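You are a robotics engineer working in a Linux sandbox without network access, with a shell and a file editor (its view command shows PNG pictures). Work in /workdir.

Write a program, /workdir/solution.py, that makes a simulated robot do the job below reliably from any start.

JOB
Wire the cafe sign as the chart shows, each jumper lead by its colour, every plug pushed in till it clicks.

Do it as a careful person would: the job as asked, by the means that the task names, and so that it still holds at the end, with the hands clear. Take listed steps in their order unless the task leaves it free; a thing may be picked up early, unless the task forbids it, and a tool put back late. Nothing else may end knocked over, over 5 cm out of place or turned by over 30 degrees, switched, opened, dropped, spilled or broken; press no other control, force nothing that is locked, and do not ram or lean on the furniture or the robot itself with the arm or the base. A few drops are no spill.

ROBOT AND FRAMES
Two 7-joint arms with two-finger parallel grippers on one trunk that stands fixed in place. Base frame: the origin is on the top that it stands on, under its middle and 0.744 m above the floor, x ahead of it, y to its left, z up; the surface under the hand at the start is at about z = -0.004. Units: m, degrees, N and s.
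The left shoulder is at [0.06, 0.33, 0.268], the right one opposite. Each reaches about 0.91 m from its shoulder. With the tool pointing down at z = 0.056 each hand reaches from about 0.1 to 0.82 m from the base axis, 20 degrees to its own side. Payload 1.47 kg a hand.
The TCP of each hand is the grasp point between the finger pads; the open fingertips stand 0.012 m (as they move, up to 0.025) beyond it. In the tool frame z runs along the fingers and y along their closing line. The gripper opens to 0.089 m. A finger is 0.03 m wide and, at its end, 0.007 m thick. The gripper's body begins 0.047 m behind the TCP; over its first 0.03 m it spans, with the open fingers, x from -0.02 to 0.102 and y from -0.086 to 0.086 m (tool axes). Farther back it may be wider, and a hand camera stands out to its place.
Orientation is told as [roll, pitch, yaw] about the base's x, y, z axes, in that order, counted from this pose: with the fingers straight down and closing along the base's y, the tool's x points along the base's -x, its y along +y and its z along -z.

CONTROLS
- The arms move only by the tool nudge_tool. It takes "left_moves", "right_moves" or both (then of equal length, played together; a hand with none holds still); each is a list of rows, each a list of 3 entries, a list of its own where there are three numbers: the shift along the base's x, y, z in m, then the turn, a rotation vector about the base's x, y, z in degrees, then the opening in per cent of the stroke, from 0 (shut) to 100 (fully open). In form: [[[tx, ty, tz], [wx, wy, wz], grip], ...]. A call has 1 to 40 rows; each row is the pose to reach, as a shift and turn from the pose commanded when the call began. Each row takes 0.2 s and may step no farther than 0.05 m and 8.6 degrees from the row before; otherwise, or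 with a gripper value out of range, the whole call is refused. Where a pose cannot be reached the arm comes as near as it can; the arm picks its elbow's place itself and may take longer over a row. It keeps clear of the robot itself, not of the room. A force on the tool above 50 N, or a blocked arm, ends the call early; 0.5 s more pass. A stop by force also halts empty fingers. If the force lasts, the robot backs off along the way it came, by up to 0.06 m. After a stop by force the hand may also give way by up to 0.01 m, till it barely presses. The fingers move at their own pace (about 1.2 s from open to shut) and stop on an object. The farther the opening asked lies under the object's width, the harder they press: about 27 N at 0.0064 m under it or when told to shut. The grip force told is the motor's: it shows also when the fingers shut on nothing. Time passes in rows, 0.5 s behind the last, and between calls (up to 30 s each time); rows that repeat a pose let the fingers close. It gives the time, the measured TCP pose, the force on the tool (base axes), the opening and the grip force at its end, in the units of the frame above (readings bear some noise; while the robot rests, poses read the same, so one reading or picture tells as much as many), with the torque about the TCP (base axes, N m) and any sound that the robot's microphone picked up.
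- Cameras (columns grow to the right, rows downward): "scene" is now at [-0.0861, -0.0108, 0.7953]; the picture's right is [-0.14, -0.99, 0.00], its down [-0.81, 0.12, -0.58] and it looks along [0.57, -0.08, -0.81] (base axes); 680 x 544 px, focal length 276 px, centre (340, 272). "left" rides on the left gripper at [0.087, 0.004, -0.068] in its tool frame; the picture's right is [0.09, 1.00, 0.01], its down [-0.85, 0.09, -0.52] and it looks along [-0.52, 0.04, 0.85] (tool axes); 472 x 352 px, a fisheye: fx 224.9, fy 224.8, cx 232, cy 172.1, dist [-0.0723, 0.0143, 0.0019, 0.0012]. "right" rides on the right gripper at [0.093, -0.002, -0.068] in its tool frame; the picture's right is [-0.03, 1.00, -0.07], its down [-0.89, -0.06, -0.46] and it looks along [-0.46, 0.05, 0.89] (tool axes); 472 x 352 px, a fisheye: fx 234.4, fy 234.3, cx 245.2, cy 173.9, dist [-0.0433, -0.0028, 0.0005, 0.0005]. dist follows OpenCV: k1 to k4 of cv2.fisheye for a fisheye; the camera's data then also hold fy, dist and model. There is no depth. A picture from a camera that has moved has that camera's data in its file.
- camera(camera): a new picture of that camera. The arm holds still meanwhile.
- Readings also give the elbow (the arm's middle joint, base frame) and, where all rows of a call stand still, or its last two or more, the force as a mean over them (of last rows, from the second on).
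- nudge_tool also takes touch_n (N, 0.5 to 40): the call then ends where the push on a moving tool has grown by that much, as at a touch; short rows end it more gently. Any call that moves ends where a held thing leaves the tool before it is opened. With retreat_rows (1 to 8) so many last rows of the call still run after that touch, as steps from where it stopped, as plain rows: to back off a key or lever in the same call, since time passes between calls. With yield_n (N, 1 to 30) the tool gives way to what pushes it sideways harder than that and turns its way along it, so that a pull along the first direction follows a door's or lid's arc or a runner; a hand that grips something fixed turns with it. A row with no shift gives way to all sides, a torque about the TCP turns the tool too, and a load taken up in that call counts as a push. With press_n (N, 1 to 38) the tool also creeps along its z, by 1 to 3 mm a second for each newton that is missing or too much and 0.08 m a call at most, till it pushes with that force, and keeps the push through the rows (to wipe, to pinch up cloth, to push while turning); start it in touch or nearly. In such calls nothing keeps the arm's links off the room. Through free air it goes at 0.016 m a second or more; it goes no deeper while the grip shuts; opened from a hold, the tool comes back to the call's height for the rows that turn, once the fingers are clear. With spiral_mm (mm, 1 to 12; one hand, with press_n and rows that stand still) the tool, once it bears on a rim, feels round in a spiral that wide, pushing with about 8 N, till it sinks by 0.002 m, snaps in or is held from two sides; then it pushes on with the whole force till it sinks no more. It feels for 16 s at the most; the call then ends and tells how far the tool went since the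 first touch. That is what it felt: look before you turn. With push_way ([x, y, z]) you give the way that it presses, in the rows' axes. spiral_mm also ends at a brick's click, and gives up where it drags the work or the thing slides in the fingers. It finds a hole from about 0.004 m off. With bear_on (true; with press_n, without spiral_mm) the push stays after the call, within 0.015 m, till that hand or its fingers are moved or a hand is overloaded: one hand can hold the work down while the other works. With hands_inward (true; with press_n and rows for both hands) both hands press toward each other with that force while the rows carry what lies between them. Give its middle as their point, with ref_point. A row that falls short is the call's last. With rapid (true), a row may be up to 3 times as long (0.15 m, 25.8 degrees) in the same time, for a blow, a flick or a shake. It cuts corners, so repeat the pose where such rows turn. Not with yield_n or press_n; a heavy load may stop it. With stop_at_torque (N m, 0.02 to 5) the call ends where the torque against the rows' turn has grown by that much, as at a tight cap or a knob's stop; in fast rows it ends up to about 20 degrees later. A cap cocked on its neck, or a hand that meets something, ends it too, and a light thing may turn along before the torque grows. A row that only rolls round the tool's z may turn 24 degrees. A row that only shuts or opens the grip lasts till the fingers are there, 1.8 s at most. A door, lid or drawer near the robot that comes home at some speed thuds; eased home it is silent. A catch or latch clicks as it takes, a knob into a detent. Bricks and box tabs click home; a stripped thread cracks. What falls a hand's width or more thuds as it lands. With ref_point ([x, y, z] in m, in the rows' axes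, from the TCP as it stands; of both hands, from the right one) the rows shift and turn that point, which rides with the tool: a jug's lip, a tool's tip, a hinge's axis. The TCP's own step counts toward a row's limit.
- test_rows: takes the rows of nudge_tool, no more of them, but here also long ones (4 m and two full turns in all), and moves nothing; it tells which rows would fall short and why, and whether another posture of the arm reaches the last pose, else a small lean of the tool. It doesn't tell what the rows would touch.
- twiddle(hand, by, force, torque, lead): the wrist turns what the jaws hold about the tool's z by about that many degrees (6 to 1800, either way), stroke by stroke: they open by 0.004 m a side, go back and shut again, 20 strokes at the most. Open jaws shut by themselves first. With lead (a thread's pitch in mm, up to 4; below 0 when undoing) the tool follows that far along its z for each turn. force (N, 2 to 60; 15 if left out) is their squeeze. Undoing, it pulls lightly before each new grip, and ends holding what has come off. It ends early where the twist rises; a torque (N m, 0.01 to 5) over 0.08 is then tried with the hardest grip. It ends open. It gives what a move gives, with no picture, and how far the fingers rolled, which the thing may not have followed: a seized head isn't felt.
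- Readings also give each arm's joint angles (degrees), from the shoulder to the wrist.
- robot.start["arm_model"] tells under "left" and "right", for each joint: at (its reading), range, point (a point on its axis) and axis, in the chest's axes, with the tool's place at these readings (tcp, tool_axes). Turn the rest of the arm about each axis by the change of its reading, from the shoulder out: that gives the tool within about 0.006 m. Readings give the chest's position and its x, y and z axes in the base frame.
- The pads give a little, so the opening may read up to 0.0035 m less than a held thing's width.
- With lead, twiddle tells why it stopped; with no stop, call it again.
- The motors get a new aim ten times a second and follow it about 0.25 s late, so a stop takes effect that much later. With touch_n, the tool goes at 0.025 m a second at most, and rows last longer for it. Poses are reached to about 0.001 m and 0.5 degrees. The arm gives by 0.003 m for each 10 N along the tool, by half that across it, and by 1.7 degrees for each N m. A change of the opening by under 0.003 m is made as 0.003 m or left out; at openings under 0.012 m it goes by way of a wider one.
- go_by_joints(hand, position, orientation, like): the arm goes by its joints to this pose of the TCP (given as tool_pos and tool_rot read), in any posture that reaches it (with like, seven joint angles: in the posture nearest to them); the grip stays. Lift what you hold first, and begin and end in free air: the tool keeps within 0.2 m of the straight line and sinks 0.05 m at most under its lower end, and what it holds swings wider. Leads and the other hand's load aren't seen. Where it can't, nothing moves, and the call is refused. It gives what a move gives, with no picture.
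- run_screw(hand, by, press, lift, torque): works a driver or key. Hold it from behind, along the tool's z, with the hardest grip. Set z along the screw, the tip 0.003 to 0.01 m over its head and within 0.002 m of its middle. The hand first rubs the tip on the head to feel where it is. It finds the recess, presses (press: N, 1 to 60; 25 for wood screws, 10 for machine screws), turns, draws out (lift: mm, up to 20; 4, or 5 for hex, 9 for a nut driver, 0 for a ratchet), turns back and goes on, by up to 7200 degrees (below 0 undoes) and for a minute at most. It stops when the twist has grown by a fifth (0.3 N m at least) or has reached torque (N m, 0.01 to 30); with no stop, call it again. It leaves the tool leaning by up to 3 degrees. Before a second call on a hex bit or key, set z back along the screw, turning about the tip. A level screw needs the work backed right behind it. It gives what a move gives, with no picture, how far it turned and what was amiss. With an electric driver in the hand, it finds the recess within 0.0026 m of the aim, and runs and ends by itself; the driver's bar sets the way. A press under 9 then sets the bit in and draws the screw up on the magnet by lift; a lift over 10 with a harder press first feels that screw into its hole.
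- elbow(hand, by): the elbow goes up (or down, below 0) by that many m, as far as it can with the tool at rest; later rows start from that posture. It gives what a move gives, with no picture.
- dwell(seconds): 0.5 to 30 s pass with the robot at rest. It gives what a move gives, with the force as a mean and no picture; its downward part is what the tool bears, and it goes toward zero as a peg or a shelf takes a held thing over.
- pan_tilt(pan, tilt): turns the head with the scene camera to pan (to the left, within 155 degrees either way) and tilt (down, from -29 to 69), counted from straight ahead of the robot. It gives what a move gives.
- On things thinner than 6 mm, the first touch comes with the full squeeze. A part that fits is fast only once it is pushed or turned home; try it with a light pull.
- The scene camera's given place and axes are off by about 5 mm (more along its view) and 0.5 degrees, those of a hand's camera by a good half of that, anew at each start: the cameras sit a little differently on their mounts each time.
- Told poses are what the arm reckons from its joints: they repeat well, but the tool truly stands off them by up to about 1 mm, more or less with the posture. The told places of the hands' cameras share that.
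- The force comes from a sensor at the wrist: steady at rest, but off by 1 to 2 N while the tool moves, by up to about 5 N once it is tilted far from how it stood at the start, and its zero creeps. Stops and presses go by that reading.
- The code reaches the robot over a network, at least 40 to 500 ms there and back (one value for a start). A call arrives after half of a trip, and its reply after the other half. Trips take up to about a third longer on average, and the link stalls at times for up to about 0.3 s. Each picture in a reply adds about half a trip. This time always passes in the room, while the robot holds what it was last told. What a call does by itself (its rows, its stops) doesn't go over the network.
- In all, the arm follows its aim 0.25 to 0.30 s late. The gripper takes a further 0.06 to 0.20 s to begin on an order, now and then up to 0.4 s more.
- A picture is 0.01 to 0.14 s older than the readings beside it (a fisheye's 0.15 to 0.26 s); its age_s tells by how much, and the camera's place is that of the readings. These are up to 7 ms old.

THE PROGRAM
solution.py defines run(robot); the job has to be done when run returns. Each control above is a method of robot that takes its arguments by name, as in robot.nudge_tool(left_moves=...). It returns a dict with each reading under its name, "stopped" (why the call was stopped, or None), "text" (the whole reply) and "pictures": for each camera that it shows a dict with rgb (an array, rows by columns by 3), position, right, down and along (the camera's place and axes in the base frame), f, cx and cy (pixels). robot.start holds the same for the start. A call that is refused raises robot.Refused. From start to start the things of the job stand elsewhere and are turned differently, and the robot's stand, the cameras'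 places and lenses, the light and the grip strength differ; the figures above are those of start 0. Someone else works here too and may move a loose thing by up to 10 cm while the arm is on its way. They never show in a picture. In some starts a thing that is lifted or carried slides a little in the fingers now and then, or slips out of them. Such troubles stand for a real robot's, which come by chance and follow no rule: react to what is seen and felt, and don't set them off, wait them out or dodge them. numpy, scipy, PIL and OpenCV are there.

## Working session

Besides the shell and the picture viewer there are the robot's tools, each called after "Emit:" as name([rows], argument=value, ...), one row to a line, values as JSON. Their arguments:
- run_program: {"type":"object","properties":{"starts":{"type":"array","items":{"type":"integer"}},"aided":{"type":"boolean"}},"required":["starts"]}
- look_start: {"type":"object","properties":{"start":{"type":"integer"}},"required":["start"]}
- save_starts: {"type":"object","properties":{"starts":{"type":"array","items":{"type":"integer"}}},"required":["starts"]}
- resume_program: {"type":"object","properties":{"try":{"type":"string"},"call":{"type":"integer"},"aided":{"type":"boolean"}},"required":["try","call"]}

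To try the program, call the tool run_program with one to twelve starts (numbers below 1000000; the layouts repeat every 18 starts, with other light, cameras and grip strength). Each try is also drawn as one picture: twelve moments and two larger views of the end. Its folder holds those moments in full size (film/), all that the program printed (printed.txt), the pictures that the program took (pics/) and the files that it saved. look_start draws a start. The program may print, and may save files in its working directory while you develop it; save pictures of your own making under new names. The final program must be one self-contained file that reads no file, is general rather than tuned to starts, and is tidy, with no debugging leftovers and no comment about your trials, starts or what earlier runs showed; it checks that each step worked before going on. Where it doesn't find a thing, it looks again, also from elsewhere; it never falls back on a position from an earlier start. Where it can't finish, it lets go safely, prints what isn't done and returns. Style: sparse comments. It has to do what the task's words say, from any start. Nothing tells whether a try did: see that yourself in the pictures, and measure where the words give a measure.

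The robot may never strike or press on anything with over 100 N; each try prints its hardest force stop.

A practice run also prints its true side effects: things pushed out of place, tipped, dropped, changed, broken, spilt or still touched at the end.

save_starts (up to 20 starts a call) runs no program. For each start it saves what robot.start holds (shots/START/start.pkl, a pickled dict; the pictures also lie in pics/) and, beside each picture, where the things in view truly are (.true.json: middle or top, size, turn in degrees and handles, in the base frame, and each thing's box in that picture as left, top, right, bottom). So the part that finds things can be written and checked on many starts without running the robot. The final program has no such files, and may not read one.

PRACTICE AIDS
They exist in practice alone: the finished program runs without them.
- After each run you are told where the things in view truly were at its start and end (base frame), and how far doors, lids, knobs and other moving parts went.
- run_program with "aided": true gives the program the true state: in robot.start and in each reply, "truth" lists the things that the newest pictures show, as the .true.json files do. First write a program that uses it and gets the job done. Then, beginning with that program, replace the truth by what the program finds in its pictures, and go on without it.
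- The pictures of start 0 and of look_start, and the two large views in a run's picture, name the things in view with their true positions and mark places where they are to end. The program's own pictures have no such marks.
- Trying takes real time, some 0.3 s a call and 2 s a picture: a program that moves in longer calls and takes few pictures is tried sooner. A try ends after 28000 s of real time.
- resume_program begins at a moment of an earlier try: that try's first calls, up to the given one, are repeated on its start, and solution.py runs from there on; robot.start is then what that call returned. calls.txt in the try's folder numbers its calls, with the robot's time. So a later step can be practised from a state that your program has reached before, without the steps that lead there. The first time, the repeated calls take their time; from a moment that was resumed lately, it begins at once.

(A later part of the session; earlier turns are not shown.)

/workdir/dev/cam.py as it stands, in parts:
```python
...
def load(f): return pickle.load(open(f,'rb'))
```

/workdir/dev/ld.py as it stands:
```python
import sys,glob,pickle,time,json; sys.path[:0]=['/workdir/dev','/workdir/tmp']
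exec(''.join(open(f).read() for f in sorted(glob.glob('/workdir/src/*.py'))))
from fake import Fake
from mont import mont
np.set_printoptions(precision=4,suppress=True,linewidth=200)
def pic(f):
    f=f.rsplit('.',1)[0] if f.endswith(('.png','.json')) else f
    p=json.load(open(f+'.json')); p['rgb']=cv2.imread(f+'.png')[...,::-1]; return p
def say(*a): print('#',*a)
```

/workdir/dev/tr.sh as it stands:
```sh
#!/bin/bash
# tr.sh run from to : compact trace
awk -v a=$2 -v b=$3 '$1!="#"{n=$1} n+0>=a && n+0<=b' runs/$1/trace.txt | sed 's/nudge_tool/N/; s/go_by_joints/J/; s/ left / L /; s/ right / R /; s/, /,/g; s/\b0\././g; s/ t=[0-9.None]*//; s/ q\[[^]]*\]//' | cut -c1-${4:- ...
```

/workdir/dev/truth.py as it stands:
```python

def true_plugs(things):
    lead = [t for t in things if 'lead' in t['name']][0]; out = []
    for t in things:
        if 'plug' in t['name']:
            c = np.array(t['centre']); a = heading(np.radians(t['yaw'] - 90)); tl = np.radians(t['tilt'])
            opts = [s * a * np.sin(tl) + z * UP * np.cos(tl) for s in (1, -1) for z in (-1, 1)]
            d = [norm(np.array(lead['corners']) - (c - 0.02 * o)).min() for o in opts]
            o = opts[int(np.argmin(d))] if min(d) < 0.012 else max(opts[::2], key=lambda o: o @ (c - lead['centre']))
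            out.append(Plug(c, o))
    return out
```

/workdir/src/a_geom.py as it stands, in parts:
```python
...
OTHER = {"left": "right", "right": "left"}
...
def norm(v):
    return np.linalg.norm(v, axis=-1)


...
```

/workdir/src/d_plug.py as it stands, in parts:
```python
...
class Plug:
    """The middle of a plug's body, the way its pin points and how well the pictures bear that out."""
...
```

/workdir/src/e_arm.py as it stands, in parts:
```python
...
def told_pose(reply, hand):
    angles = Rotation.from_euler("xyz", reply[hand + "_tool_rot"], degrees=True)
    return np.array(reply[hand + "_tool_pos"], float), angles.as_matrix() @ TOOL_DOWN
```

```bash
cd /workdir; cat > dev/brief.sh <<'E'
#!/bin/bash
# only what is out of the ordinary
python3 dev/rep.py "$@" | python3 -c "
import sys,re
for l in sys.stdin:
    def big(v,t): return max(abs(float(x)) for x in v.split())>t
    l=re.sub(r' hover\[([^]]*)\]T(\d+)',lambda m:m[0] if big(m[1],4.5) else '',l)
    l=re.sub(r' HANG\[([^]]*)\]T(\d+) t(\d+) s(\S+)',lambda m:m[0] if big(m[1],3) or abs(int(m[2])-int(m[3]))>5 else ' H'+m[2],l)
    l=re.sub(r' held(.)\[([^]]*)\]T(\d+)t(\d+)s(\S+)',lambda m:m[0] if big(m[2],3) or int(m[3])>8 or int(m[4])>8 else ' '+m[1]+m[3],l)
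    l=re.sub(r'\{s0 (\d+)N\[[^]]*\]\}',r'(\1)',l)
    print(l.rstrip()[:${W:-700}])
"
E
chmod +x dev/brief.sh; dev/brief.sh runs/021*
```

```text
== runs/021_start1003
red@74 hover [-0.2 0.7 0.7]T90 H6 H18 l3 r1 (11) l0 {N0 15N[0.2 -0.4 -1.4]} {N0 16N[0.2 0.3 -1.3]} {N0 16N[-0.4 -1.1 -1.1]} {N0 17N[1.3 3.0 0.2]} l1 {s3 18N[-0.5 0.4 -7.9]}
yellow@205 hover [-0.4 -0.6 0.5]T90 touch-4.6[0.0 -3.0] H5 H16 l1 r2 {N0 15N[-0.0 0.2 -0.1]} (8) l1 (15)
green@307 hover [0.6 0.9 0.6]T90 H5 tw-0.5az0.7/0.02 tw0.0az0.7/0.00 H10 FOLLOW 0.6858999729156494 0.0025 heldl[-2.3 -3.0 -3.3]T2t32s35 !!384 # trouble the plug sits badly in the fingers tw0.5az-0.7/-0.29 tw0.0az-0.7/-0.30 H17 l2 r2 (14) l5 (12)
blue@456 hover [1.2 -0.7 0.3]T90 touch5.6[0.0 0.0] touch5.9[-5.0 3.0] touch5.7[-10 0.0] touch-1.9[-10 -6.0] H6 tw0.9az-0.3/0.00 tw0.0az-0.7/-0.07 H18 l0 r3 (8) l0 (8)
white@566 hover [-0.8 0.9 0.7]T90 H4 tw0.0az0.7/-0.08 H18 FOLLOW 0.5066999793052673 0.0012 l0 r1 {N0 15N[-1.2 1.4 -2.1]} (12) heldl[-0.2 -0.4 -6.0]T0t1s24 {s1 16N[1.7 -0.6 -13]}
== runs/021_start2003
red@73 hover [-3.5 1.1 -0.3]T90 touch1.6[-0.0 6.0] touch1.4[-5.0 3.0] H25 tw0.0az-0.3/-0.02 H17 l3 r2 {N0 15N[0.6 -0.2 -0.1]} {N0 16N[-1.3 1.3 1.0]} (16) l2 (15)
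yellow@183 hover [0.8 2.0 -0.3]T90 touch-3.7[-0.0 6.0] H9 H16 l1 r2 (12) l1 (16)
green@281 hover [-2.8 -0.5 -0.3]T90 tw0.9az-0.3/0.01 tw0.0az-0.3/0.03 H24 H11 l2 r3 (8) l3 {s1 15N[-0.5 1.1 -8.2]}
blue@387 hover [-0.6 -0.3 -0.3]T90 H5 tw0.9az0.0/0.02 tw0.0az-0.3/-0.06 H15 l1 r1 {N0 15N[0.3 0.7 -0.5]} (15) l4 (13)
white@498 hover [-3.1 0.4 -0.3]T90 H5 tw0.0az0.3/-0.02 H11 heldl[15 14 -1.5]T5t0s2 r2 (15) heldl[16 15 -1.2]T4t1s9 {N0 15N[2.0 0.9 -2.3]} {N8 44N[14 15 -14]} {N8 45N[20 14 -14]} heldl[18 19 -9.4]T58t7s25 {N0 9N[38 34 -17]} {N8 45N[38 14 -10]} heldl[17 19 -9.4]T64t1s20 {N8 43N[38 20 -11]} {N7 30N[38 19 -10]} !!988 # trouble the plug doesn't click in tw0.9az0.0/-0.22 HANG[-17 -33 -11]T35 t38 s0.31 heldl[-12 -12 -9.0]T4t1s16 r2 {N0 17N[0.5 0.4 -1.5]} {N0 16N[-0.2 0.3 -1.3]} (15) heldl[-12 -13 -9.7]T3t0s32 {N8 42N[0.7 0.2 -14]} {N8 45N[-1.0 0.6 -15]} heldl[-13 -13 -15]T2t1s25 {N8 42N[1.1 -0.9 -12]} {N8 42N[-0.6 2.1 -12]} heldl[-12 -13 -16]T2t0s30 {N8 43N[1.3 0.2 -13]} {N8 44N[-0.2 -0.7 -13]} !!1
== runs/021_start3007
red@76 hover [-1.0 -2.1 -1.9]T90 H19 H16 l1 r0 (12) l2 {s3 19N[-1.3 1.3 -7.9]}
yellow@177 hover [-4.8 0.5 -2.0]T90 touch-2.2[0.0 -6.0] H4 H14 l1 r3 {s2 18N[1.9 0.5 -8.3]} l1 {s2 17N[-0.4 -0.9 -6.5]}
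green@283 hover [3.8 0.3 -1.9]T90 touch-1.5[0.0 0.0] H7 tw0.0az0.7/0.00 H12 l2 !!350 # trouble the plug sits badly in the fingers tw0.5az-0.7/-0.34 tw0.0az-0.7/-0.35 H22 l2 r1 {N0 14N[0.0 1.0 -0.4]} {N0 15N[1.2 -0.9 -0.0]} {s2 14N[-0.0 -0.6 -8.2]} l1 {s2 14N[-0.9 -0.9 -8.4]}
blue@442 hover [-2.2 -1.3 -1.9]T90 touch-2.2[-0.0 -3.0] H35 tw0.9az-0.3/0.18 tw0.0az-0.3/0.15 H22 l3 r2 {N0 16N[0.3 0.6 -0.8]} (15) l5 (13)
white@549 hover [-1.2 0.5 -1.9]T90 H5 tw0.0az0.7/0.01 H13 l2 r0 (17) heldl[-0.3 -0.2 -3.2]T3t1s5 (16)
== runs/021_start4005
red@74 hover [-2.5 0.5 -0.6]T90 H5 tw0.0az-0.3/-0.04 H16 l0 r1 (15) l1 (8)
yellow@163 hover [-2.0 -1.0 -0.6]T90 touch-3.4[-10 -6.0] H6 H16 l1 r1 (13) l2 {s1 15N[0.8 -0.5 -8.8]}
green@257 hover [1.8 1.2 -0.7]T90 tw0.9az-0.3/0.15 tw0.0az-0.3/0.16 H18 H14 l1 r3 (11) l3 (16)
blue@371 hover [-1.6 -0.8 -0.8]T90 touch-2.6[-5.0 0.0] H6 tw0.0az-0.7/0.05 H18 l1 r2 (10) l0 (11)
white@459 hover [-3.2 -0.7 -1.8]T87 touch-0.0[-0.0 6.0] tw0.9az-0.3/-0.01 tw0.0az-0.7/0.15 HANG[5.0 1.7 1.8]T13 t14 s0.46 H17 heldl[-0.8 -0.8 -1.0]T13t6s22 r3 (10) l7 {s1 15N[1.1 0.8 -7.3]}
```

```bash
cd /workdir && dev/tr.sh 021_start2003 498 580 170 | grep -v "camera\|dwell" | sed 's/ F\[.*\] op/ op/' | awk '/^# plan/{p=1} p' | grep -A4 "hang white 3\|plan\|held" | grep -v "^--" | head -40; grep -B3 "^# held white left" runs/021_start2003/trace.txt | grep camera | cut -d' ' -f1 | tr '\n' ' '
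```

```text
# plan ('FLASHER 4','LETTER E') [45.0,135.0] 3.7697 [1.6467,.9874] .0338 .44
517 J R  [.4293,-.2781,.4549] [12.9,-3.7,-152.2] op .0132 g27.4 dq 4.9 | [.434,-.281,.435]y118t86 [.379,-.295,.205]y100t5
518 J R  [.4296,-.1085,.4839] [23.2,-20.8,-105.9] op .0132 g27.8 dq 3.2 | [.437,-.114,.465]y172t69 [.422,-.165,.247]y143t7
519 J R  [.3866,.077,.4193] [.2,-42.8,-45.1] op .0132 g27.8 dq 1.9 | [.395,.069,.402]y-135t47 [.431,-.034,.212]y-157t11
520 J L  [.4938,.4415,.3468] [13.4,-.6,-163.7] op .0267 g0.0 dq 2.9 | [.395,.069,.402]y-135t47 [.435,.007,.201]y-152t3
# hang white 3 [.44,.0244,.1969] [.4349,.0164,.1976] [.1067,.103,-.9889] .4523
533 N L  [.439,.0199,.2208] [-.1,-29.5,-135.0] op .04 g0.0 | [.395,.069,.402]y-135t47 [.423,.011,.197]y-162t7
534 N L  [.4372,.0191,.2202] [.3,-29.3,-135.3] op .04 g0.1 | [.395,.069,.402]y-135t47 [.417,.008,.197]y-162t5
535 N L  [.4373,.0192,.2202] [.4,-29.3,-135.3] op .0132 g28.2 | [.395,.069,.402]y-135t47 [.42,.002,.197]y-140t4
536 N L  [.4458,.0299,.2292] [-.4,-38.1,-134.5] op .0132 g27.8 | [.395,.069,.402]y-135t47 [.426,.01,.21]y-139t5
# hang white 3 [.44,.0244,.1969] [.4171,.0384,.2041] [.0815,.1465,-.9858] .6512
548 N R  [.4076,.0385,.226] [12.1,-38.0,-32.5] op .04 g0.0 | [.417,.039,.205]y-47t11 [.469,.055,.384]y-140t33
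549 N R  [.4087,.0386,.2261] [12.1,-38.0,-32.6] op .04 g0.1 | [.417,.039,.205]y-47t11 [.469,.055,.384]y-140t33
550 N R  [.4087,.0386,.2261] [12.1,-38.0,-32.5] op .0127 g27.5 | [.416,.039,.204]y-25t9 [.469,.055,.384]y-140t33
551 N L  [.4781,.0616,.4165] [.0,.0,-135.2] op .0132 g27.9 | [.439,.026,.207]y-45t2 [.47,.055,.384]y-140t33
# held white L [.5502,.0586,.1335] [-.0045,.0021,-1.0] [.5501,.0591,.1319] [-.0004,.0035,-1.0] .0211
558 N L  [.5542,.0632,.1988] [-.2,-37.7,-134.9] op .0132 g27.9 | [.417,.093,.132]y-45t2 [.534,.044,.18]y-139t5
559 N L  [.496,.0784,.1986] [-.2,-37.7,-134.9] op .0132 g27.8 | [.417,.093,.132]y-45t2 [.476,.059,.18]y-139t5
562 N L  [.5541,.0637,.1985] [.0,-37.6,-134.7] op .0132 g28.2 | [.417,.093,.132]y-45t2 [.534,.044,.179]y-138t5
# follow .6492999792098999 .0005
# held white R [.417,.0926,.1305] [-.0038,-.0101,-.9999] [.4177,.0919,.1319] [.0032,.0045,-1.0] .271
563 N L  [.5555,.0634,.1539] [.0,-38.3,-135.2] op .0132 g27.5 | [.417,.093,.132]y-45t2 [.535,.044,.135]y-139t5
564 N R  [.4271,.0822,.1108] [1.1,-38.0,-45.7] op .0127 g27.7 | [.432,.078,.089]y-45t2 [.535,.044,.135]y-139t5
565 N R  [.4264,.0812,.0925] [.8,-37.5,-45.6] op .0127 g28.0 | [.431,.078,.07]y-45t1 [.535,.044,.135]y-139t5
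566 N R  [.4276,.0823,.0924] [.8,-37.5,-45.6] op .0127 g28.0 | [.432,.078,.07]y-45t1 [.535,.044,.135]y-139t5
556 582 583 699 700 835 836 1035 1074 1075 1148 1149 1219 1220 1337 1367 1368 
```

```bash
cd /workdir && cat > dev/catches.py <<'E'
# all logged catches: the cable's true shape before the hand came, and how far the plug was pushed
exec(open('/workdir/dev/data.py').read())
def catches(runs):
    out=[]
    for run in runs:
        log={n:rep for n,_,_,rep in pickle.load(open(f'{run}/log.pkl','rb'))}
        for l in open(run+'/trace.txt'):
            if l[0].isdigit(): n=int(l.split()[0]); w0=l.split()
            w=l.split()
            if l.startswith('# hang') and w[3]=='3' and n+2 in log:
                A=[np.array(eval(x)) for x in re.findall(r'\[[-0-9., e]+\]',l)]; h=w0[3]
                T=[[t for t in log[k].get('truth') or [] if t['name'].startswith(w[2])] for k in (n-1,n+2)]
                if min(map(len,T))<3: continue
                low=[np.array(min((t['centre'] for t in x if 'plug' in t['name']),key=lambda c:c[2])) for x in T]
                cab=[np.array([t for t in x if 'lead' in t['name']][0]['corners']) for x in T]
                out.append(dict(run=run,n=n,hand=h,colour=w[2],plug=Plug(A[1],A[2]),true=low[0],after=low[1],cable=cab[0],cable2=cab[1],pose=told_pose(log[n+2],h),holder=told_pose(log[n+2],OTHER[h])))
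    return out
if __name__=='__main__':
    C=catches(sorted(glob.glob('runs/019*')+glob.glob('runs/02*'))); pickle.dump([{**c,'plug':(c['plug'].centre,c['plug'].axis)} for c in C],open('tmp/catches.pkl','wb'))
    print(len(C),[len(c['cable']) for c in C][:20]); print(C[0]['cable'],C[0]['true'])
    print(sorted(round(1000*norm(c['after']-c['true'])) for c in C))
E
python3 dev/catches.py
```

```text
110 [4, 4, 4, 4, 4, 4, 4, 4, 4, 4, 4, 4, 4, 4, 4, 4, 4, 4, 4, 4]
[[ 0.464 -0.099  0.408]
 [ 0.44  -0.051  0.215]
 [ 0.428 -0.058  0.283]
 [ 0.464 -0.099  0.408]] [ 0.446 -0.052  0.193]
[0, 0, 0, 0, 0, 0, 0, 0, 0, 0, 0, 0, 0, 0, 0, 0, 0, 0, 0, 0, 0, 0, 0, 0, 0, 0, 0, 0, 0, 0, 0, 0, 0, 0, 0, 0, 0, 0, 0, 0, 0, 0, 0, 0, 0, 0, 0, 0, 0, 0, 0, 0, 0, 0, 0, 0, 0, 0, 0, 0, 0, 0, 0, 0, 0, 0, 0, 0, 0, 0, 0, 0, 0, 0, 0, 0, 0, 0, 0, 0, 0, 0, 0, 0, 0, 0, 0, 0, 0, 0, 0, 0, 0, 0, 0, 0, 1, 1, 1, 2, 4, 13, 14, 19, 19, 20, 21, 21, 21, 32]
```

```bash
cd /workdir && wc -l src/*.py && cat src/h_job.py
```

```text
  137 src/a_geom.py
  176 src/b_sign.py
   93 src/c_chart.py
  198 src/d_plug.py
  162 src/e_arm.py
  209 src/f_rig.py
  102 src/g_hold.py
  579 src/h_job.py
 1656 total


# ---------------------------------------------------------------- the job

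OPEN, WIDE_OPEN = 0.027, 0.04
TRAY_FLOOR = 0.005
HOME_HEIGHT, CHECK_HEIGHT, WAIT_HEIGHT, HANG_HEIGHT = 0.012, 0.085, 0.13, 0.15
# Place along the sign, distance, azimuth and tilt of each line of sight.
SURVEY = [(-0.07, 0.27, 180, -15), (0.12, 0.27, 180, -15), (0, 0.3, -90, 25), (0, 0.2, 0, 5), (0.02, 0.27, 90, -35),
          (0.05, 0.24, 45, -20), (0.05, 0.3, -30, 15), (0.05, 0.22, 135, 0)]
SPOTS = [(hand, y) for y in (0.1, 0.33, 0.47) for hand in HANDS]
LEANS = np.radians(range(-180, 180, 15))


def reach_for(plug, azimuth):
    return [ALONG.around(plug, azimuth, 0.03 * heading(azimuth) + 0.025 * UP), ALONG.around(plug, azimuth)]


class Course:
    """One hand's poses with a lead.

    The giver picks the lead up by one plug, and the other hand catches the plug that hangs below.
    They swap heights, the giver lets go and catches its own plug likewise, and both plug in."""

    def __init__(self, place, sign, name, mate, lean, offer=None):
        self.place, self.name, self.hole, self.lean = place, name, sign.socket(name), lean
        self.giver, self.tried = offer is not None, []
        away = unit(self.hole - sign.socket(mate))
        self.rise = [self.pose(ALONG, 0.03, 0.09, -0.4, 0.04 * away), self.pose(ALONG, 0.06, 0.197, 0)]
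        self.ready, self.swap = self.pose(ALONG, 0.1, 0.06), self.rise
        if self.giver:
            self.ready = ACROSS.pose(place + 0.06 * heading(lean + offer) + 0.205 * UP, lean + offer, -0.75)
            self.swap = [self.pose(ACROSS, 0.06, 0.11, -0.75, 0.05 * away), self.pose(ACROSS, 0.03, 0.015, -0.8)]
        self.stand_off = self.pose(ALONG, 0.07, 0.045)
        self.lookouts = [self.pose(ALONG, 0.04, 0.04, shift=aside * heading(lean + np.pi / 2)) for aside in (0.1, -0.1)]
        self.abreast = self.pose(ALONG, 0.02, 0.02, shift=0.055 * away)

    def pose(self, hold, out, up, tilt=None, shift=0.0):
        return hold.pose(self.place + out * heading(self.lean) + up * UP + shift, self.lean, tilt)

    def spun(self, pose, angle):
        """A pose turned about the hanging lead's plumb line."""
        return self.place + turn(angle * UP) @ (pose[0] - self.place), turn(angle * UP) @ pose[1]

    def above(self, hold, height, out=0.02):
        return hold.pose(self.hole + out * heading(self.lean) + height * UP, self.lean)

    def outward(self, hold):
        return [self.above(hold, height, 0.05) for height in (0.075, 0.16)]

    def way(self):
        """All the poses, in step with those of the other hand's course."""
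        catch = [self.stand_off, self.lookouts[0], self.stand_off, self.lookouts[1], self.stand_off, self.pose(ALONG, 0, 0)]
        if self.giver:
            passing = [self.ready] * len(catch) + self.swap + catch
        else:
            passing = catch + self.swap + self.swap[-1:] * len(catch)
        inward = [self.above(ALONG, WAIT_HEIGHT), self.above(ALONG, HOME_HEIGHT, 0)]
        return [self.ready, *passing, self.abreast, *inward, *self.outward(ALONG)]


class Job:
    def __init__(self, robot):
        self.rig = Rig(robot)
        self.sign = self.chart = self.face = self.colour = None
        self.signs, self.views, self.holds, self.courses = {}, {}, {}, {}
        self.wiring, self.plugged, self.misses = [], [], []

    def refurnish(self):
        wired = [ends for _, *ends in self.wiring if all(name in self.plugged for name in ends)]
        self.rig.furnish(self.sign, self.chart, wired)

    # ------------------------------------------------------------ looking

    def overlook(self):
        """Finds the sign and the chart roughly with the head's camera."""
        rig = self.rig
        for head in (None, None, (0, 55), (20, 50), (-20, 50)):
            if head:
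                rig.call("pan_tilt", pan=head[0], tilt=head[1])
            scene = rig.look("scene")
            (self.sign, match), (self.chart, outline) = find_sign(scene), find_chart(scene)
            say('overlook', match, outline)
            self.refurnish()
            if not rig.park(*HANDS) and match > 0.45 and outline > 0.15:
                return
        raise Trouble("the sign or its chart can't be found")

    def calibrate(self, hand):
        """Finds the sockets and the error of this hand's camera from several sides; gives the views."""
        rig, side, sightings = self.rig, SIDE[hand], []
        rig.grip(hand, OPEN)
        for across, distance, azimuth, tilt in SURVEY:
            azimuth = np.degrees(self.sign.yaw) + side * azimuth
            view = rig.look_at(hand, self.sign.place((0.02, side * across, 0)), distance, azimuth, tilt)
            holes = view and spot_holes(view, self.sign)
            if holes:
                sightings.append((view, holes))
            if len(sightings) == 5:
                break
        if len(sightings) < 3:
            raise Trouble("the sockets can't be made out")
        self.sign, rig.mount[hand], sag = fit_sign(self.sign, sightings)
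        say('sign', hand, self.sign.origin, self.sign.yaw, self.sign.scale, rig.mount[hand], sag, [len(h) for _, h in sightings])
        self.signs[hand] = self.sign
        if sag > 0.004 or norm(self.signs["left"].origin - self.sign.origin) > 0.005:
            raise Trouble("the views of the sign don't agree")
        self.refurnish()
        return [view.remount(rig.mount[hand]) for view, _ in sightings]

    def survey(self):
        self.overlook()
        views = []
        for hand in HANDS:
            views += self.calibrate(hand)
            for spot in SPOTS[2:]:
                if spot[0] == hand:
                    self.look_down(spot, 90)
        self.face = Face(views, self.sign)
        for distance, hand in itertools.product((0.28, 0.24, 0.32), HANDS[::-1]):
            view = self.rig.look_at(hand, self.chart.place(0, 0.18), distance, np.degrees(self.chart.yaw), -49, 10)
            self.wiring = view and read_chart(view, self.chart) or []
            say(self.wiring)
            if self.wiring:
                return
        raise Trouble("the chart can't be read")

    def follow_sign(self, views):
        """Whether the sign has been moved; if so, its new place is noted."""
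        signs = self.signs
        for step, reach, angles in ((3, 132, np.arange(-30, 31, 1.5)), (1, 6, np.arange(-2, 2.1, 0.25))):
            shift, angle, match = self.face.locate([(views[hand], signs[hand]) for hand in views], step, reach, angles)
            signs = {hand: sign.moved(shift, angle) for hand, sign in signs.items()}
        way = norm(signs["right"].origin - self.sign.origin) + 0.1 * abs(signs["right"].yaw - self.sign.yaw)
        say('follow', match, way)
        if match < 0.45 or way < 0.0025:
            return False
        self.signs, self.sign = signs, signs["right"]
        for course in self.courses.values():
            course.hole = self.sign.socket(course.name)
        self.refurnish()
        return True

    def ground(self, points):
        u, v, _ = np.moveaxis(self.sign.local(points), -1, 0)
        height = self.rig.table + TRAY_FLOOR
        for name, (_, top) in BLOCKS.items():
            height = np.where(within(name, u, v), self.sign.place(top)[2], height)
        return height

    def lying(self, view, place, reach, screens=()):
        sightings = (Sighting(each, self.colour) for each in (view, self.face.bare(self.sign)))
        plugs = find_lying(*sightings, place, reach, self.ground, screens)
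        say('lying', self.colour, reach, [(p.centre.round(4).tolist(), round(float(p.score), 2)) for p in plugs[:4]])
        return [plug for plug in plugs if plug.score > 0.55]

    def missed(self, plug):
        return sum(norm(plug.centre - place) < 0.012 for place in self.misses)

    def look_down(self, spot, azimuth):
        hand, y = spot
        place = np.array([0.44, SIDE[hand] * y, self.rig.table])
        view = self.rig.look_at(hand, place, 0.33, SIDE[hand] * azimuth, 0)
        tool, axes = self.rig.pose(hand)
        screens = [(tool - 0.025 * axes[:, 2], axes, np.array([0.016, 0.03, 0.05])),
                   (tool - 0.075 * axes[:, 2], axes, np.array([0.035, 0.075, 0.04]))]
        screens += [(centre, frame, half + 0.009 * (y > 0.2)) for centre, frame, half in self.sign.boxes()]
        screens += [(centre, frame, half + 0.012) for centre, frame, half in self.chart.boxes()]
        self.views[spot] = view and (view, place, 0.27, screens)

    def plugs_at(self, spot):
        plugs = self.lying(*self.views[spot]) if self.views.get(spot) else []
        return [plug for plug in plugs if self.missed(plug) < 3][:3]

    def search(self):
        """The lead's plugs, each with how crowded it lies; it is looked for first where it was last seen."""
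        found = []
        spots = sorted(SPOTS, key=lambda spot: -sum(plug.score - 0.5 for plug in self.plugs_at(spot)[:2]))
        for looks, (azimuth, spot) in enumerate(itertools.product((90, 0, 150), spots)):
            self.look_down(spot, azimuth)
            found += [(plug, footholds(self.views[spot][0], plug)[0][0]) for plug in self.plugs_at(spot)
                      if all(norm(plug.centre - known.centre) > 0.015 for known, _ in found)]
            best = max((plug.score for plug, _ in found), default=0)
            found = [(plug, crowded) for plug, crowded in found if plug.score > min(0.85 * best, 0.68)]
            if found and (best > 0.65 and len(found) + looks > 1 or looks >= len(spots) - 1):
                return sorted(found, key=lambda item: -item[0].score)[:2]
        self.misses.clear()
        raise Trouble("the lead can't be found")

    # ------------------------------------------------------------ planning

    def lean_costs(self, hand, hold, name, mate):
        """How awkward each lean at a socket is for the arm, and how near it brings the hand to the leads."""
        arm, hole, costs = self.rig.arms[hand], self.sign.socket(name), []
        for lean in LEANS:
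            place, axes = hold.pose(hole + HOME_HEIGHT * UP, lean)
            gap = [(box_distance(place + arm.hand_balls @ axes.T, arch) - arm.hand_radii).min() for arch in self.rig.arches]
            strain = min((cost for cost, _ in self.rig.entries(hand, [(place, axes)])), default=np.inf)
            costs.append(strain + 4 * shortfall(min(gap, default=1), 0.06)
                         + 8 * shortfall(abs(wrap(lean - bearing(self.sign.socket(mate) - hole))), 2.4))
        return np.array(costs)

    def plan(self, giver, ends):
        """The easiest pair of courses for a lead, and the postures to begin them in."""
        rig, options = self.rig, []

        @functools.cache
        def trial(hand, place, names, lean, offer):
            course, ways = Course(np.array(place), self.sign, *names, lean, offer), []
            for cost, q in rig.entries(hand, course.way()):
                if len(ways) < 4 and all(norm(q - other) > 0.45 for _, other, _ in ways):
                    ways.append((cost, q, rig.arms[hand].follow(q[None], between(course.way(), parts=3))[:, 0]))
            return course, ways

        for names in ((ends, ends[::-1]), (ends[::-1], ends)):
            costs = [zip(self.lean_costs(hand, ALONG, *own), LEANS) for hand, own in zip(HANDS, names)]
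            options += [(a + b, names, (left, right)) for (a, left), (b, right) in itertools.product(*costs)]
        middle = (self.sign.socket(ends[0]) + self.sign.socket(ends[1])) / 2
        best = (np.inf, None)
        for cost, names, leans in sorted(options):
            if cost >= best[0] - 1:
                break
            for x, offer in itertools.product((0.44, 0.49), (0, 0.5, -0.5)):
                place = (x, 0.4 * middle[1], middle[2] + HANG_HEIGHT)
                offers = [offer if hand == giver else None for hand in HANDS]
                courses, ways = zip(*map(trial, HANDS, (place, place), names, leans, offers))
                for strains, postures, trails in (zip(*pair) for pair in itertools.product(*ways)):
                    total = cost + sum(strains) / 2 + 0.3 * abs(offer)
                    gap = rig.apart("left", *trails).min() if total < best[0] else 0
                    total += 3 * shortfall(gap, 0.05)
                    if gap > 0.015 and total < best[0]:
                        best = (total, dict(zip(HANDS, courses)), dict(zip(HANDS, postures)))
                        note = (names[0], np.degrees(leans), total, np.array(strains), gap, x)
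        if best[1] is None:
            raise Trouble("no way to the sockets")
        say('plan', *note)
        return best[1:]

    # ------------------------------------------------------------ handling

    def pick_up(self):
        """Lifts the lead by one of its plugs; gives the hand that has it."""
        rig = self.rig
        found = self.search()
        top = np.mean([plug.centre for plug, _ in found], 0) * (1, 1, 0) + (rig.table + 0.34) * UP
        options = []
        for (plug, crowded), hand in itertools.product(found, HANDS):
            azimuth = bearing(plug.axis)
            way = [ACROSS.pose(plug.centre + above * UP, azimuth, 0) for above in (0.16, 0, 0.08)] + [ACROSS.pose(top, azimuth, -0.2)]
            doubt = 20 * crowded + 10 * self.missed(plug) + 20 * max(0.7 - plug.score, 0)
            options += [(cost + doubt, hand, plug, way, posture) for cost, posture in rig.entries(hand, way)[:1]]
        if not options:
            self.misses += [plug.centre for plug, _ in found]
            raise Trouble("no way to the plug")
        _, hand, plug, way, posture = min(options, key=lambda option: option[0])
        say('pick', self.colour, hand, plug.centre, np.degrees(bearing(plug.axis)), [round(float(o[0]), 2) for o in options], [round(float(c), 2) for _, c in found])
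        self.misses.append(plug.centre)
        rig.park(OTHER[hand])
        rig.travel(hand, posture)
        rig.glide({hand: [ACROSS.pose(plug.centre + 0.05 * UP, bearing(plug.axis), 0)] * 2})
        view = rig.look(hand)
        plugs = self.lying(view, plug.centre, 0.02)
        if not plugs:
            raise Trouble("the plug isn't there")
        self.straddle(hand, plugs[0], [place for _, place in footholds(view, plugs[0])])
        if not self.shut(hand, ACROSS):
            raise Trouble("the fingers missed the plug")
        self.misses.clear()
        rig.glide({hand: way[2:]})
        return hand

    def straddle(self, hand, plug, places):
        """Brings the fingertips down on both sides of a plug, at the first of these places where nothing stops them."""
        rig = self.rig
        spread = [places[0]]
        for place in places:
            if norm(place - spread).min() > 0.0055:
                spread.append(place)
        for place in spread[:4] + spread[:1]:
< truncated lines 290-294 >
...place - plug.centre) @ above[1])
            rig.shift(hand, 0.0025 * UP)
            if left < 0.0125:
                return

    def shut(self, hand, hold):
        self.holds[hand] = hold
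        self.rig.grip(hand, 0)
        return self.has_plug(hand)

    def has_plug(self, hand):
        return 0.009 < self.rig.state[hand + "_opening"] < 0.021

    def approach(self, hand, plug, twirled, twirls):
        """By how much more to twirl the hanging lead, and the azimuth from which to take its plug then."""
        course, holder = self.courses[hand], self.rig.pose(OTHER[hand])

        def cost(option):
            twirl, aside = option
            side = course.lean + aside - twirl
            # A pin that points toward the hand brings the hand's back against the cable.
            return (max(plug.axis @ heading(side), 0) + 0.08 * abs(aside) + 0.12 * abs(twirl) ** 0.5
                    + sum(shortfall(abs(side - twirled - tried), 1.2) for tried in course.tried))

        for twirl, aside in sorted(itertools.product(twirls, (0, 0.35, -0.35, 0.7, -0.7)), key=cost):
            way = [course.stand_off, *(course.lookouts if twirl else ()), course.stand_off,
                   *reach_for(Plug(*course.spun((plug.centre, plug.axis), twirl)), course.lean + aside)]
            if self.rig.can_glide({hand: way, OTHER[hand]: [course.spun(holder, twirl)] * len(way)}):
                return twirl, course.lean + aside
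        return 0, course.lean

    def catch(self, hand):
        """Takes the plug that hangs from the other hand."""
        rig, other, course = self.rig, OTHER[hand], self.courses[hand]
        holder, twirled, twirl = rig.pose(other), 0, 0
        for _ in range(6):
            rig.grip(hand, WIDE_OPEN)
            sightings = []
            for lookout, seconds in zip(course.lookouts, (4, 0.5)):
                rig.glide({hand: [course.stand_off, lookout]})
                rig.call("dwell", seconds=seconds)
                sightings.append(Sighting(rig.look(hand), self.colour))
            plug = find_hanging(sightings, course.place)
            say('hang', self.colour, 2, course.place, plug.centre, plug.axis, plug.score)
            rig.glide({hand: [course.stand_off]})
            seen = plug.score > 0.35
            twirls = ([0] if seen else []) + ([] if seen and twirl else [0.5, -0.5, 0.9, -0.9])
            twirl, azimuth = self.approach(hand, plug if seen else Plug(course.place, -UP), twirled, twirls)
            say('approach', twirl, azimuth - course.lean, plug.axis @ heading(azimuth - twirl))
            if twirl or not seen:
                twirled += twirl
                rig.glide({other: [course.spun(holder, twirled)]}, 0.01)
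                continue
            rig.glide({hand: reach_for(plug, azimuth)[:1] * 3})
            plug = find_hanging(sightings + [Sighting(rig.look(hand), self.colour)], plug.centre)
            say('hang', self.colour, 3, course.place, plug.centre, plug.axis, plug.score)
            course.tried.append(azimuth - twirled)
            for _ in range(2):
                rig.glide({hand: reach_for(plug, azimuth)[1:] * 2}, 0.01)
            hold = Hold.of(plug, rig.pose(hand))
            if self.shut(hand, Hold(hold.centre * (1, 0, 1), hold.axis * (1, 0, 1))):
                return rig.glide({hand: [course.pose(ALONG, 0, 0.01)], other: [holder]}, 0.02)
        raise Trouble("the hanging plug can't be caught")

    def side_view(self, hand):
        """A pose from which the other hand's camera sees this hand's plug from the side."""
        rig, other = self.rig, OTHER[hand]
        arm, (_, axes) = rig.arms[other], rig.pose(other)
        plug, across = self.holds[hand].plug(rig.pose(hand)), rig.pose(hand)[1][:, 1]
        options = []
        for radius, angle in itertools.product((0.075, 0.1, 0.125), LEANS):
            place = plug.centre + radius * heading(angle) + (WAIT_HEIGHT - CHECK_HEIGHT) * UP - axes @ ALONG.centre
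            ray = (plug.centre - place) @ axes - arm.eye
            if unit(ray) @ arm.sight[:, 2] > 0.74 and unit(ray) @ unit(ALONG.centre - arm.eye) < 0.92:
                options.append((abs(unit(ray) @ axes.T @ across) * ramp(norm(ray), 0.08, 0.13) / (norm(ray) + 0.1), place))
        for worth, place in sorted(options, key=lambda option: -option[0]):
            if worth > 1.3 and rig.can_glide({other: [(place, axes)]}):
                return place, axes
        return None

    def check(self, hand):
        """Looks whether the sign has moved, and how the plug sits in the fingers."""
        rig, other = self.rig, OTHER[hand]
        both = self.has_plug(other)
        for _ in range(3):
            waiting = {other: [self.courses[other].above(self.holds[other], WAIT_HEIGHT)]} if both else {}
            rig.glide({hand: [self.courses[hand].above(self.holds[hand], CHECK_HEIGHT)], **waiting}, 0.02)
            beside = both and self.side_view(hand)
            rig.glide({other: [beside] * 3} if beside else {})
            views = {camera: rig.look(camera) for camera in (other, hand)}
            rig.glide(waiting)
            if not self.follow_sign(views):
                break
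        pose, sightings = rig.pose(hand), [Sighting(views[hand], self.colour)]
        if beside:
            views[other].eye += self.signs[hand].origin - self.signs[other].origin
            sightings.append(Sighting(views[other], self.colour).past_fingers(pose, rig.state[hand + "_opening"]))
        due = self.holds[hand].plug(pose)
        plug = find_held(sightings, due, pose[1][:, 1])
        say('held', self.colour, hand, plug.centre, plug.axis, due.centre, due.axis, plug.score)
        if plug.score > 0.1:
            self.holds[hand] = Hold.of(plug, pose)
        if not (self.has_plug(hand) and self.holds[hand].is_fit()):
            raise Trouble("the plug sits badly in the fingers")

    def aim(self, hand, hold, target):
        """Brings the pin's tip to the target, and gives where it is."""
        for _ in range(4):
            self.rig.glide({hand: [hold.pose(target + PIN_TIP * UP, self.courses[hand].lean)] * 3}, 0.012)
            tip = hold.tip(self.rig.pose(hand))
            if norm((tip - target)[:2]) < 0.0005:
                break
        return tip

    def push_in(self, hand, pecks):
        """Feels for the socket's mouth and pushes the plug in; tells whether the socket has it."""
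        rig, hold, course = self.rig, self.holds[hand], self.courses[hand]
        hole = self.signs[hand].socket(course.name)
        funnel, swerve, jams = Funnel(hole, course.lean), np.zeros(3), 0
        rig.glide({hand: [course.above(hold, 0.04, 0)]}, 0.02)
        rig.clicked = False
        for _ in range(pecks):
            target = funnel.aim()
            above = self.aim(hand, hold, target - swerve + 0.0025 * UP)
            tip, entered = push_down(rig, hand, hold, target[2])
            say('peck', course.name, rig.clicked, (1000 * (target - hole)).round(1), (1000 * (above - hole)).round(1), (1000 * (tip - hole)).round(1))
            if rig.clicked:
                return True
            deepest = rig.pose(hand)
            if rig.shift(hand, max(above[2] - tip[2], 0.004) * UP, 0.0007, rest=2, touch_n=8)["stopped"]:
                return self.push_on(hand, deepest)
            funnel.stuck_at(tip)
            swerve, jams = (swerve + (tip - above) * (1, 1, 0)) / 2, jams + entered
            if jams > 1:
                break
        return False

    def push_on(self, hand, pose):
        """Takes a fresh grip of a plug that is fast in its socket without a click, and pushes again."""
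        rig, hold = self.rig, self.holds[hand]
        for _ in range(3):
            rig.glide({hand: [pose] * 3})
            rig.grip(hand, OPEN)
            rig.glide({hand: [ALONG.pose(hold.plug(pose).centre + 0.001 * UP, self.courses[hand].lean)] * 3})
            rig.grip(hand, 0)
            push_down(rig, hand, ALONG, ALONG.tip(rig.pose(hand))[2] + 0.006)
            hold, pose = ALONG, rig.pose(hand)
            if rig.clicked:
                return True
        print(f"Not sure: the {self.colour} plug holds in {self.courses[hand].name} but didn't click.")
        return True

    def plug_in(self, hand):
        rig, other = self.rig, OTHER[hand]
        for pecks in (4, 8, 14):
            self.check(hand)
            if self.has_plug(other):
                rig.glide({other: [self.courses[other].above(self.holds[other], CHECK_HEIGHT)]})
            if self.push_in(hand, pecks):
                self.plugged.append(self.courses[hand].name)
                rig.grip(hand, OPEN)
                rig.glide({hand: self.courses[hand].outward(self.holds[hand])})
                self.refurnish()
                return
        self.holds[hand].failed = True
        raise Trouble("the plug doesn't click in")

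    def hang(self, hand):
        """Lets the lead hang from this hand, with the other one at its lower end."""
        rig, other = self.rig, OTHER[hand]
        upper, lower = self.courses[hand], self.courses[other]
        if max(rig.pose(h)[0][2] for h in HANDS) < upper.place[2] + 0.06:
            rig.glide({h: [course.above(ALONG, HANG_HEIGHT), course.abreast] for h, course in self.courses.items()}, 0.02)
        ways = {hand: [upper.swap[0], upper.ready] if self.holds[hand] is ACROSS else upper.rise, other: lower.swap}
        if not self.has_plug(other):
            ways[other] = [lower.pose(ALONG, 0.1, 0.06), lower.stand_off]
        elif self.holds[other] is not ACROSS:
            ways[other] = [lower.abreast, lower.pose(ALONG, 0.01, 0.005)]
        if rig.pose(hand)[0][2] > ways[hand][0][0][2]:
            ways[hand] = ways[hand][-1:] * 2
        if upper.giver and not rig.can_glide(ways):
            raise Trouble("no room to hang the lead")
        rig.glide(ways, 0.02)

    def lay_down(self, hand):
        """Sets down what this hand holds, straight below it, and draws the hand back."""
        rig = self.rig
        if self.has_plug(hand):
            tip = self.holds[hand].tip(rig.pose(hand))
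            rig.shift(hand, (self.ground(tip) + 0.008 - tip[2]) * UP, 0.015, touch_n=3)
        rig.grip(hand, OPEN)
        place, axes = rig.pose(hand)
        for length in (0.12, 0.08, 0.04):
            way = {hand: [(place + length * unit(UP - axes[:, 2]), axes)]}
            if rig.can_glide(way):
                return rig.glide(way)

    def let_go(self):
        self.courses = {}
        for hand in sorted(HANDS, key=lambda hand: (self.has_plug(hand), self.rig.pose(hand)[0][2])):
            if self.rig.opening[hand] != OPEN or self.rig.pose(hand)[0][2] < self.rig.table + 0.15:
                self.lay_down(hand)
            if self.has_plug(OTHER[hand]):
                self.rig.park(hand)

    def pull_out(self, hand):
        """Takes this hand's plug out of its socket again, while the other hand holds the sign down."""
        rig, other, courses = self.rig, OTHER[hand], self.courses
        self.lay_down(other)
        rig.grip(hand, OPEN)
        rig.glide({h: course.outward(ALONG)[-1:] * 3 for h, course in courses.items()})
        self.follow_sign({h: rig.look(h) for h in HANDS})
        hole, outward = self.signs[hand].socket(courses[hand].name), courses[hand].outward(ALONG)
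        rig.glide({hand: outward[::-1] + [ALONG.pose(hole + HOME_HEIGHT * UP, courses[hand].lean)] * 2}, 0.012)
        rig.grip(other, 0)
        spots = [hole + radius * heading(angle) for radius in (0.035, 0.05, 0.07, 0.09, 0.12) for angle in LEANS]
        spots = [spot for spot in spots if self.ground(spot + 0.008 * np.array([heading(a) for a in LEANS])).min() > hole[2] - 0.005]
        ways = ([CORNER.pose(spot + up * UP, courses[other].lean) for up in (0.1, 0.004)] for spot in spots)
        way = next((way for way in ways if rig.can_glide({other: way})), None)
        if not way:
            raise Trouble("no room to hold the sign down")
        rig.glide({other: way}, 0.015)
        rig.nudge({other: way[-1:] * 12}, press_n=25, push_way=[0, 0, -1], bear_on=True)
        if self.shut(hand, Hold(ALONG.centre, ALONG.axis)):
            rig.shift(hand, 0.028 * UP, 0.001, rest=2)
        if self.has_plug(hand) and norm(rig.force(hand)) < 12:
            self.plugged.remove(courses[hand].name)
        else:
            rig.grip(hand, OPEN)
        rig.shift(other, 0.025 * UP, 0.005)
        rig.glide({other: [way[0], courses[other].outward(ALONG)[-1]]}, 0.015)
        rig.glide({hand: outward}, 0.015)

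    # ------------------------------------------------------------ the whole

    def advance(self, ends):
        """Takes the next step with a lead, from however it is now held, plugged in or lying."""
        rig = self.rig
        holders = [hand for hand in HANDS if self.has_plug(hand)]
        ready = [hand for hand in holders if self.holds[hand].is_fit()]
        seated = [hand for hand, course in self.courses.items() if course.name in self.plugged]
        if len(ready + seated) == 2:
            if not seated:
                self.check(ready[0])
            self.plug_in(ready[-1])
        elif seated:
            self.pull_out(seated[0])
        elif holders and self.courses:
            hand = (ready or holders)[0]
            self.hang(hand)
            self.catch(OTHER[hand])
            if ready:
                rig.glide({h: [course.abreast] for h, course in self.courses.items()}, 0.02)
        else:
            self.let_go()
            giver = self.pick_up()
            courses, postures = self.plan(giver, ends)
            rig.travel(giver, postures[giver], 0.4, 1.0)
            rig.travel(OTHER[giver], postures[OTHER[giver]])
            self.courses = courses
            self.catch(OTHER[giver])

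    def attempt(self, step, *arguments):
        """Whether a step worked."""
        try:
            step(*arguments)
            return True
        except (Trouble, self.rig.robot.Refused) as trouble:
            say('trouble', trouble)
            print(f"{self.colour or 'survey'}: {trouble}")
            self.rig.call("dwell", seconds=1)
            return False

    def wire(self, colour, *ends):
        say('colour', colour)
        self.colour, self.courses, self.misses, mishaps = colour, {}, [], 0
        while mishaps < 15 and not set(ends) <= set(self.plugged):
            if not self.attempt(self.advance, ends):
                mishaps += 1
                if mishaps % 5 == 0 and not set(ends) & set(self.plugged):
                    self.courses = {}

    def work(self):
        if not any(self.attempt(self.survey) for _ in range(3)):
            print("Not done: no lead is plugged in.")
        for lead in self.wiring:
            self.wire(*lead)
        self.attempt(self.let_go)
        self.attempt(self.rig.park, *HANDS)
        for colour, *ends in self.wiring:
            for name in set(ends) - set(self.plugged):
                print(f"Not done: the {colour} lead isn't in {name}.")


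def run(robot):
    Job(robot).work()
```

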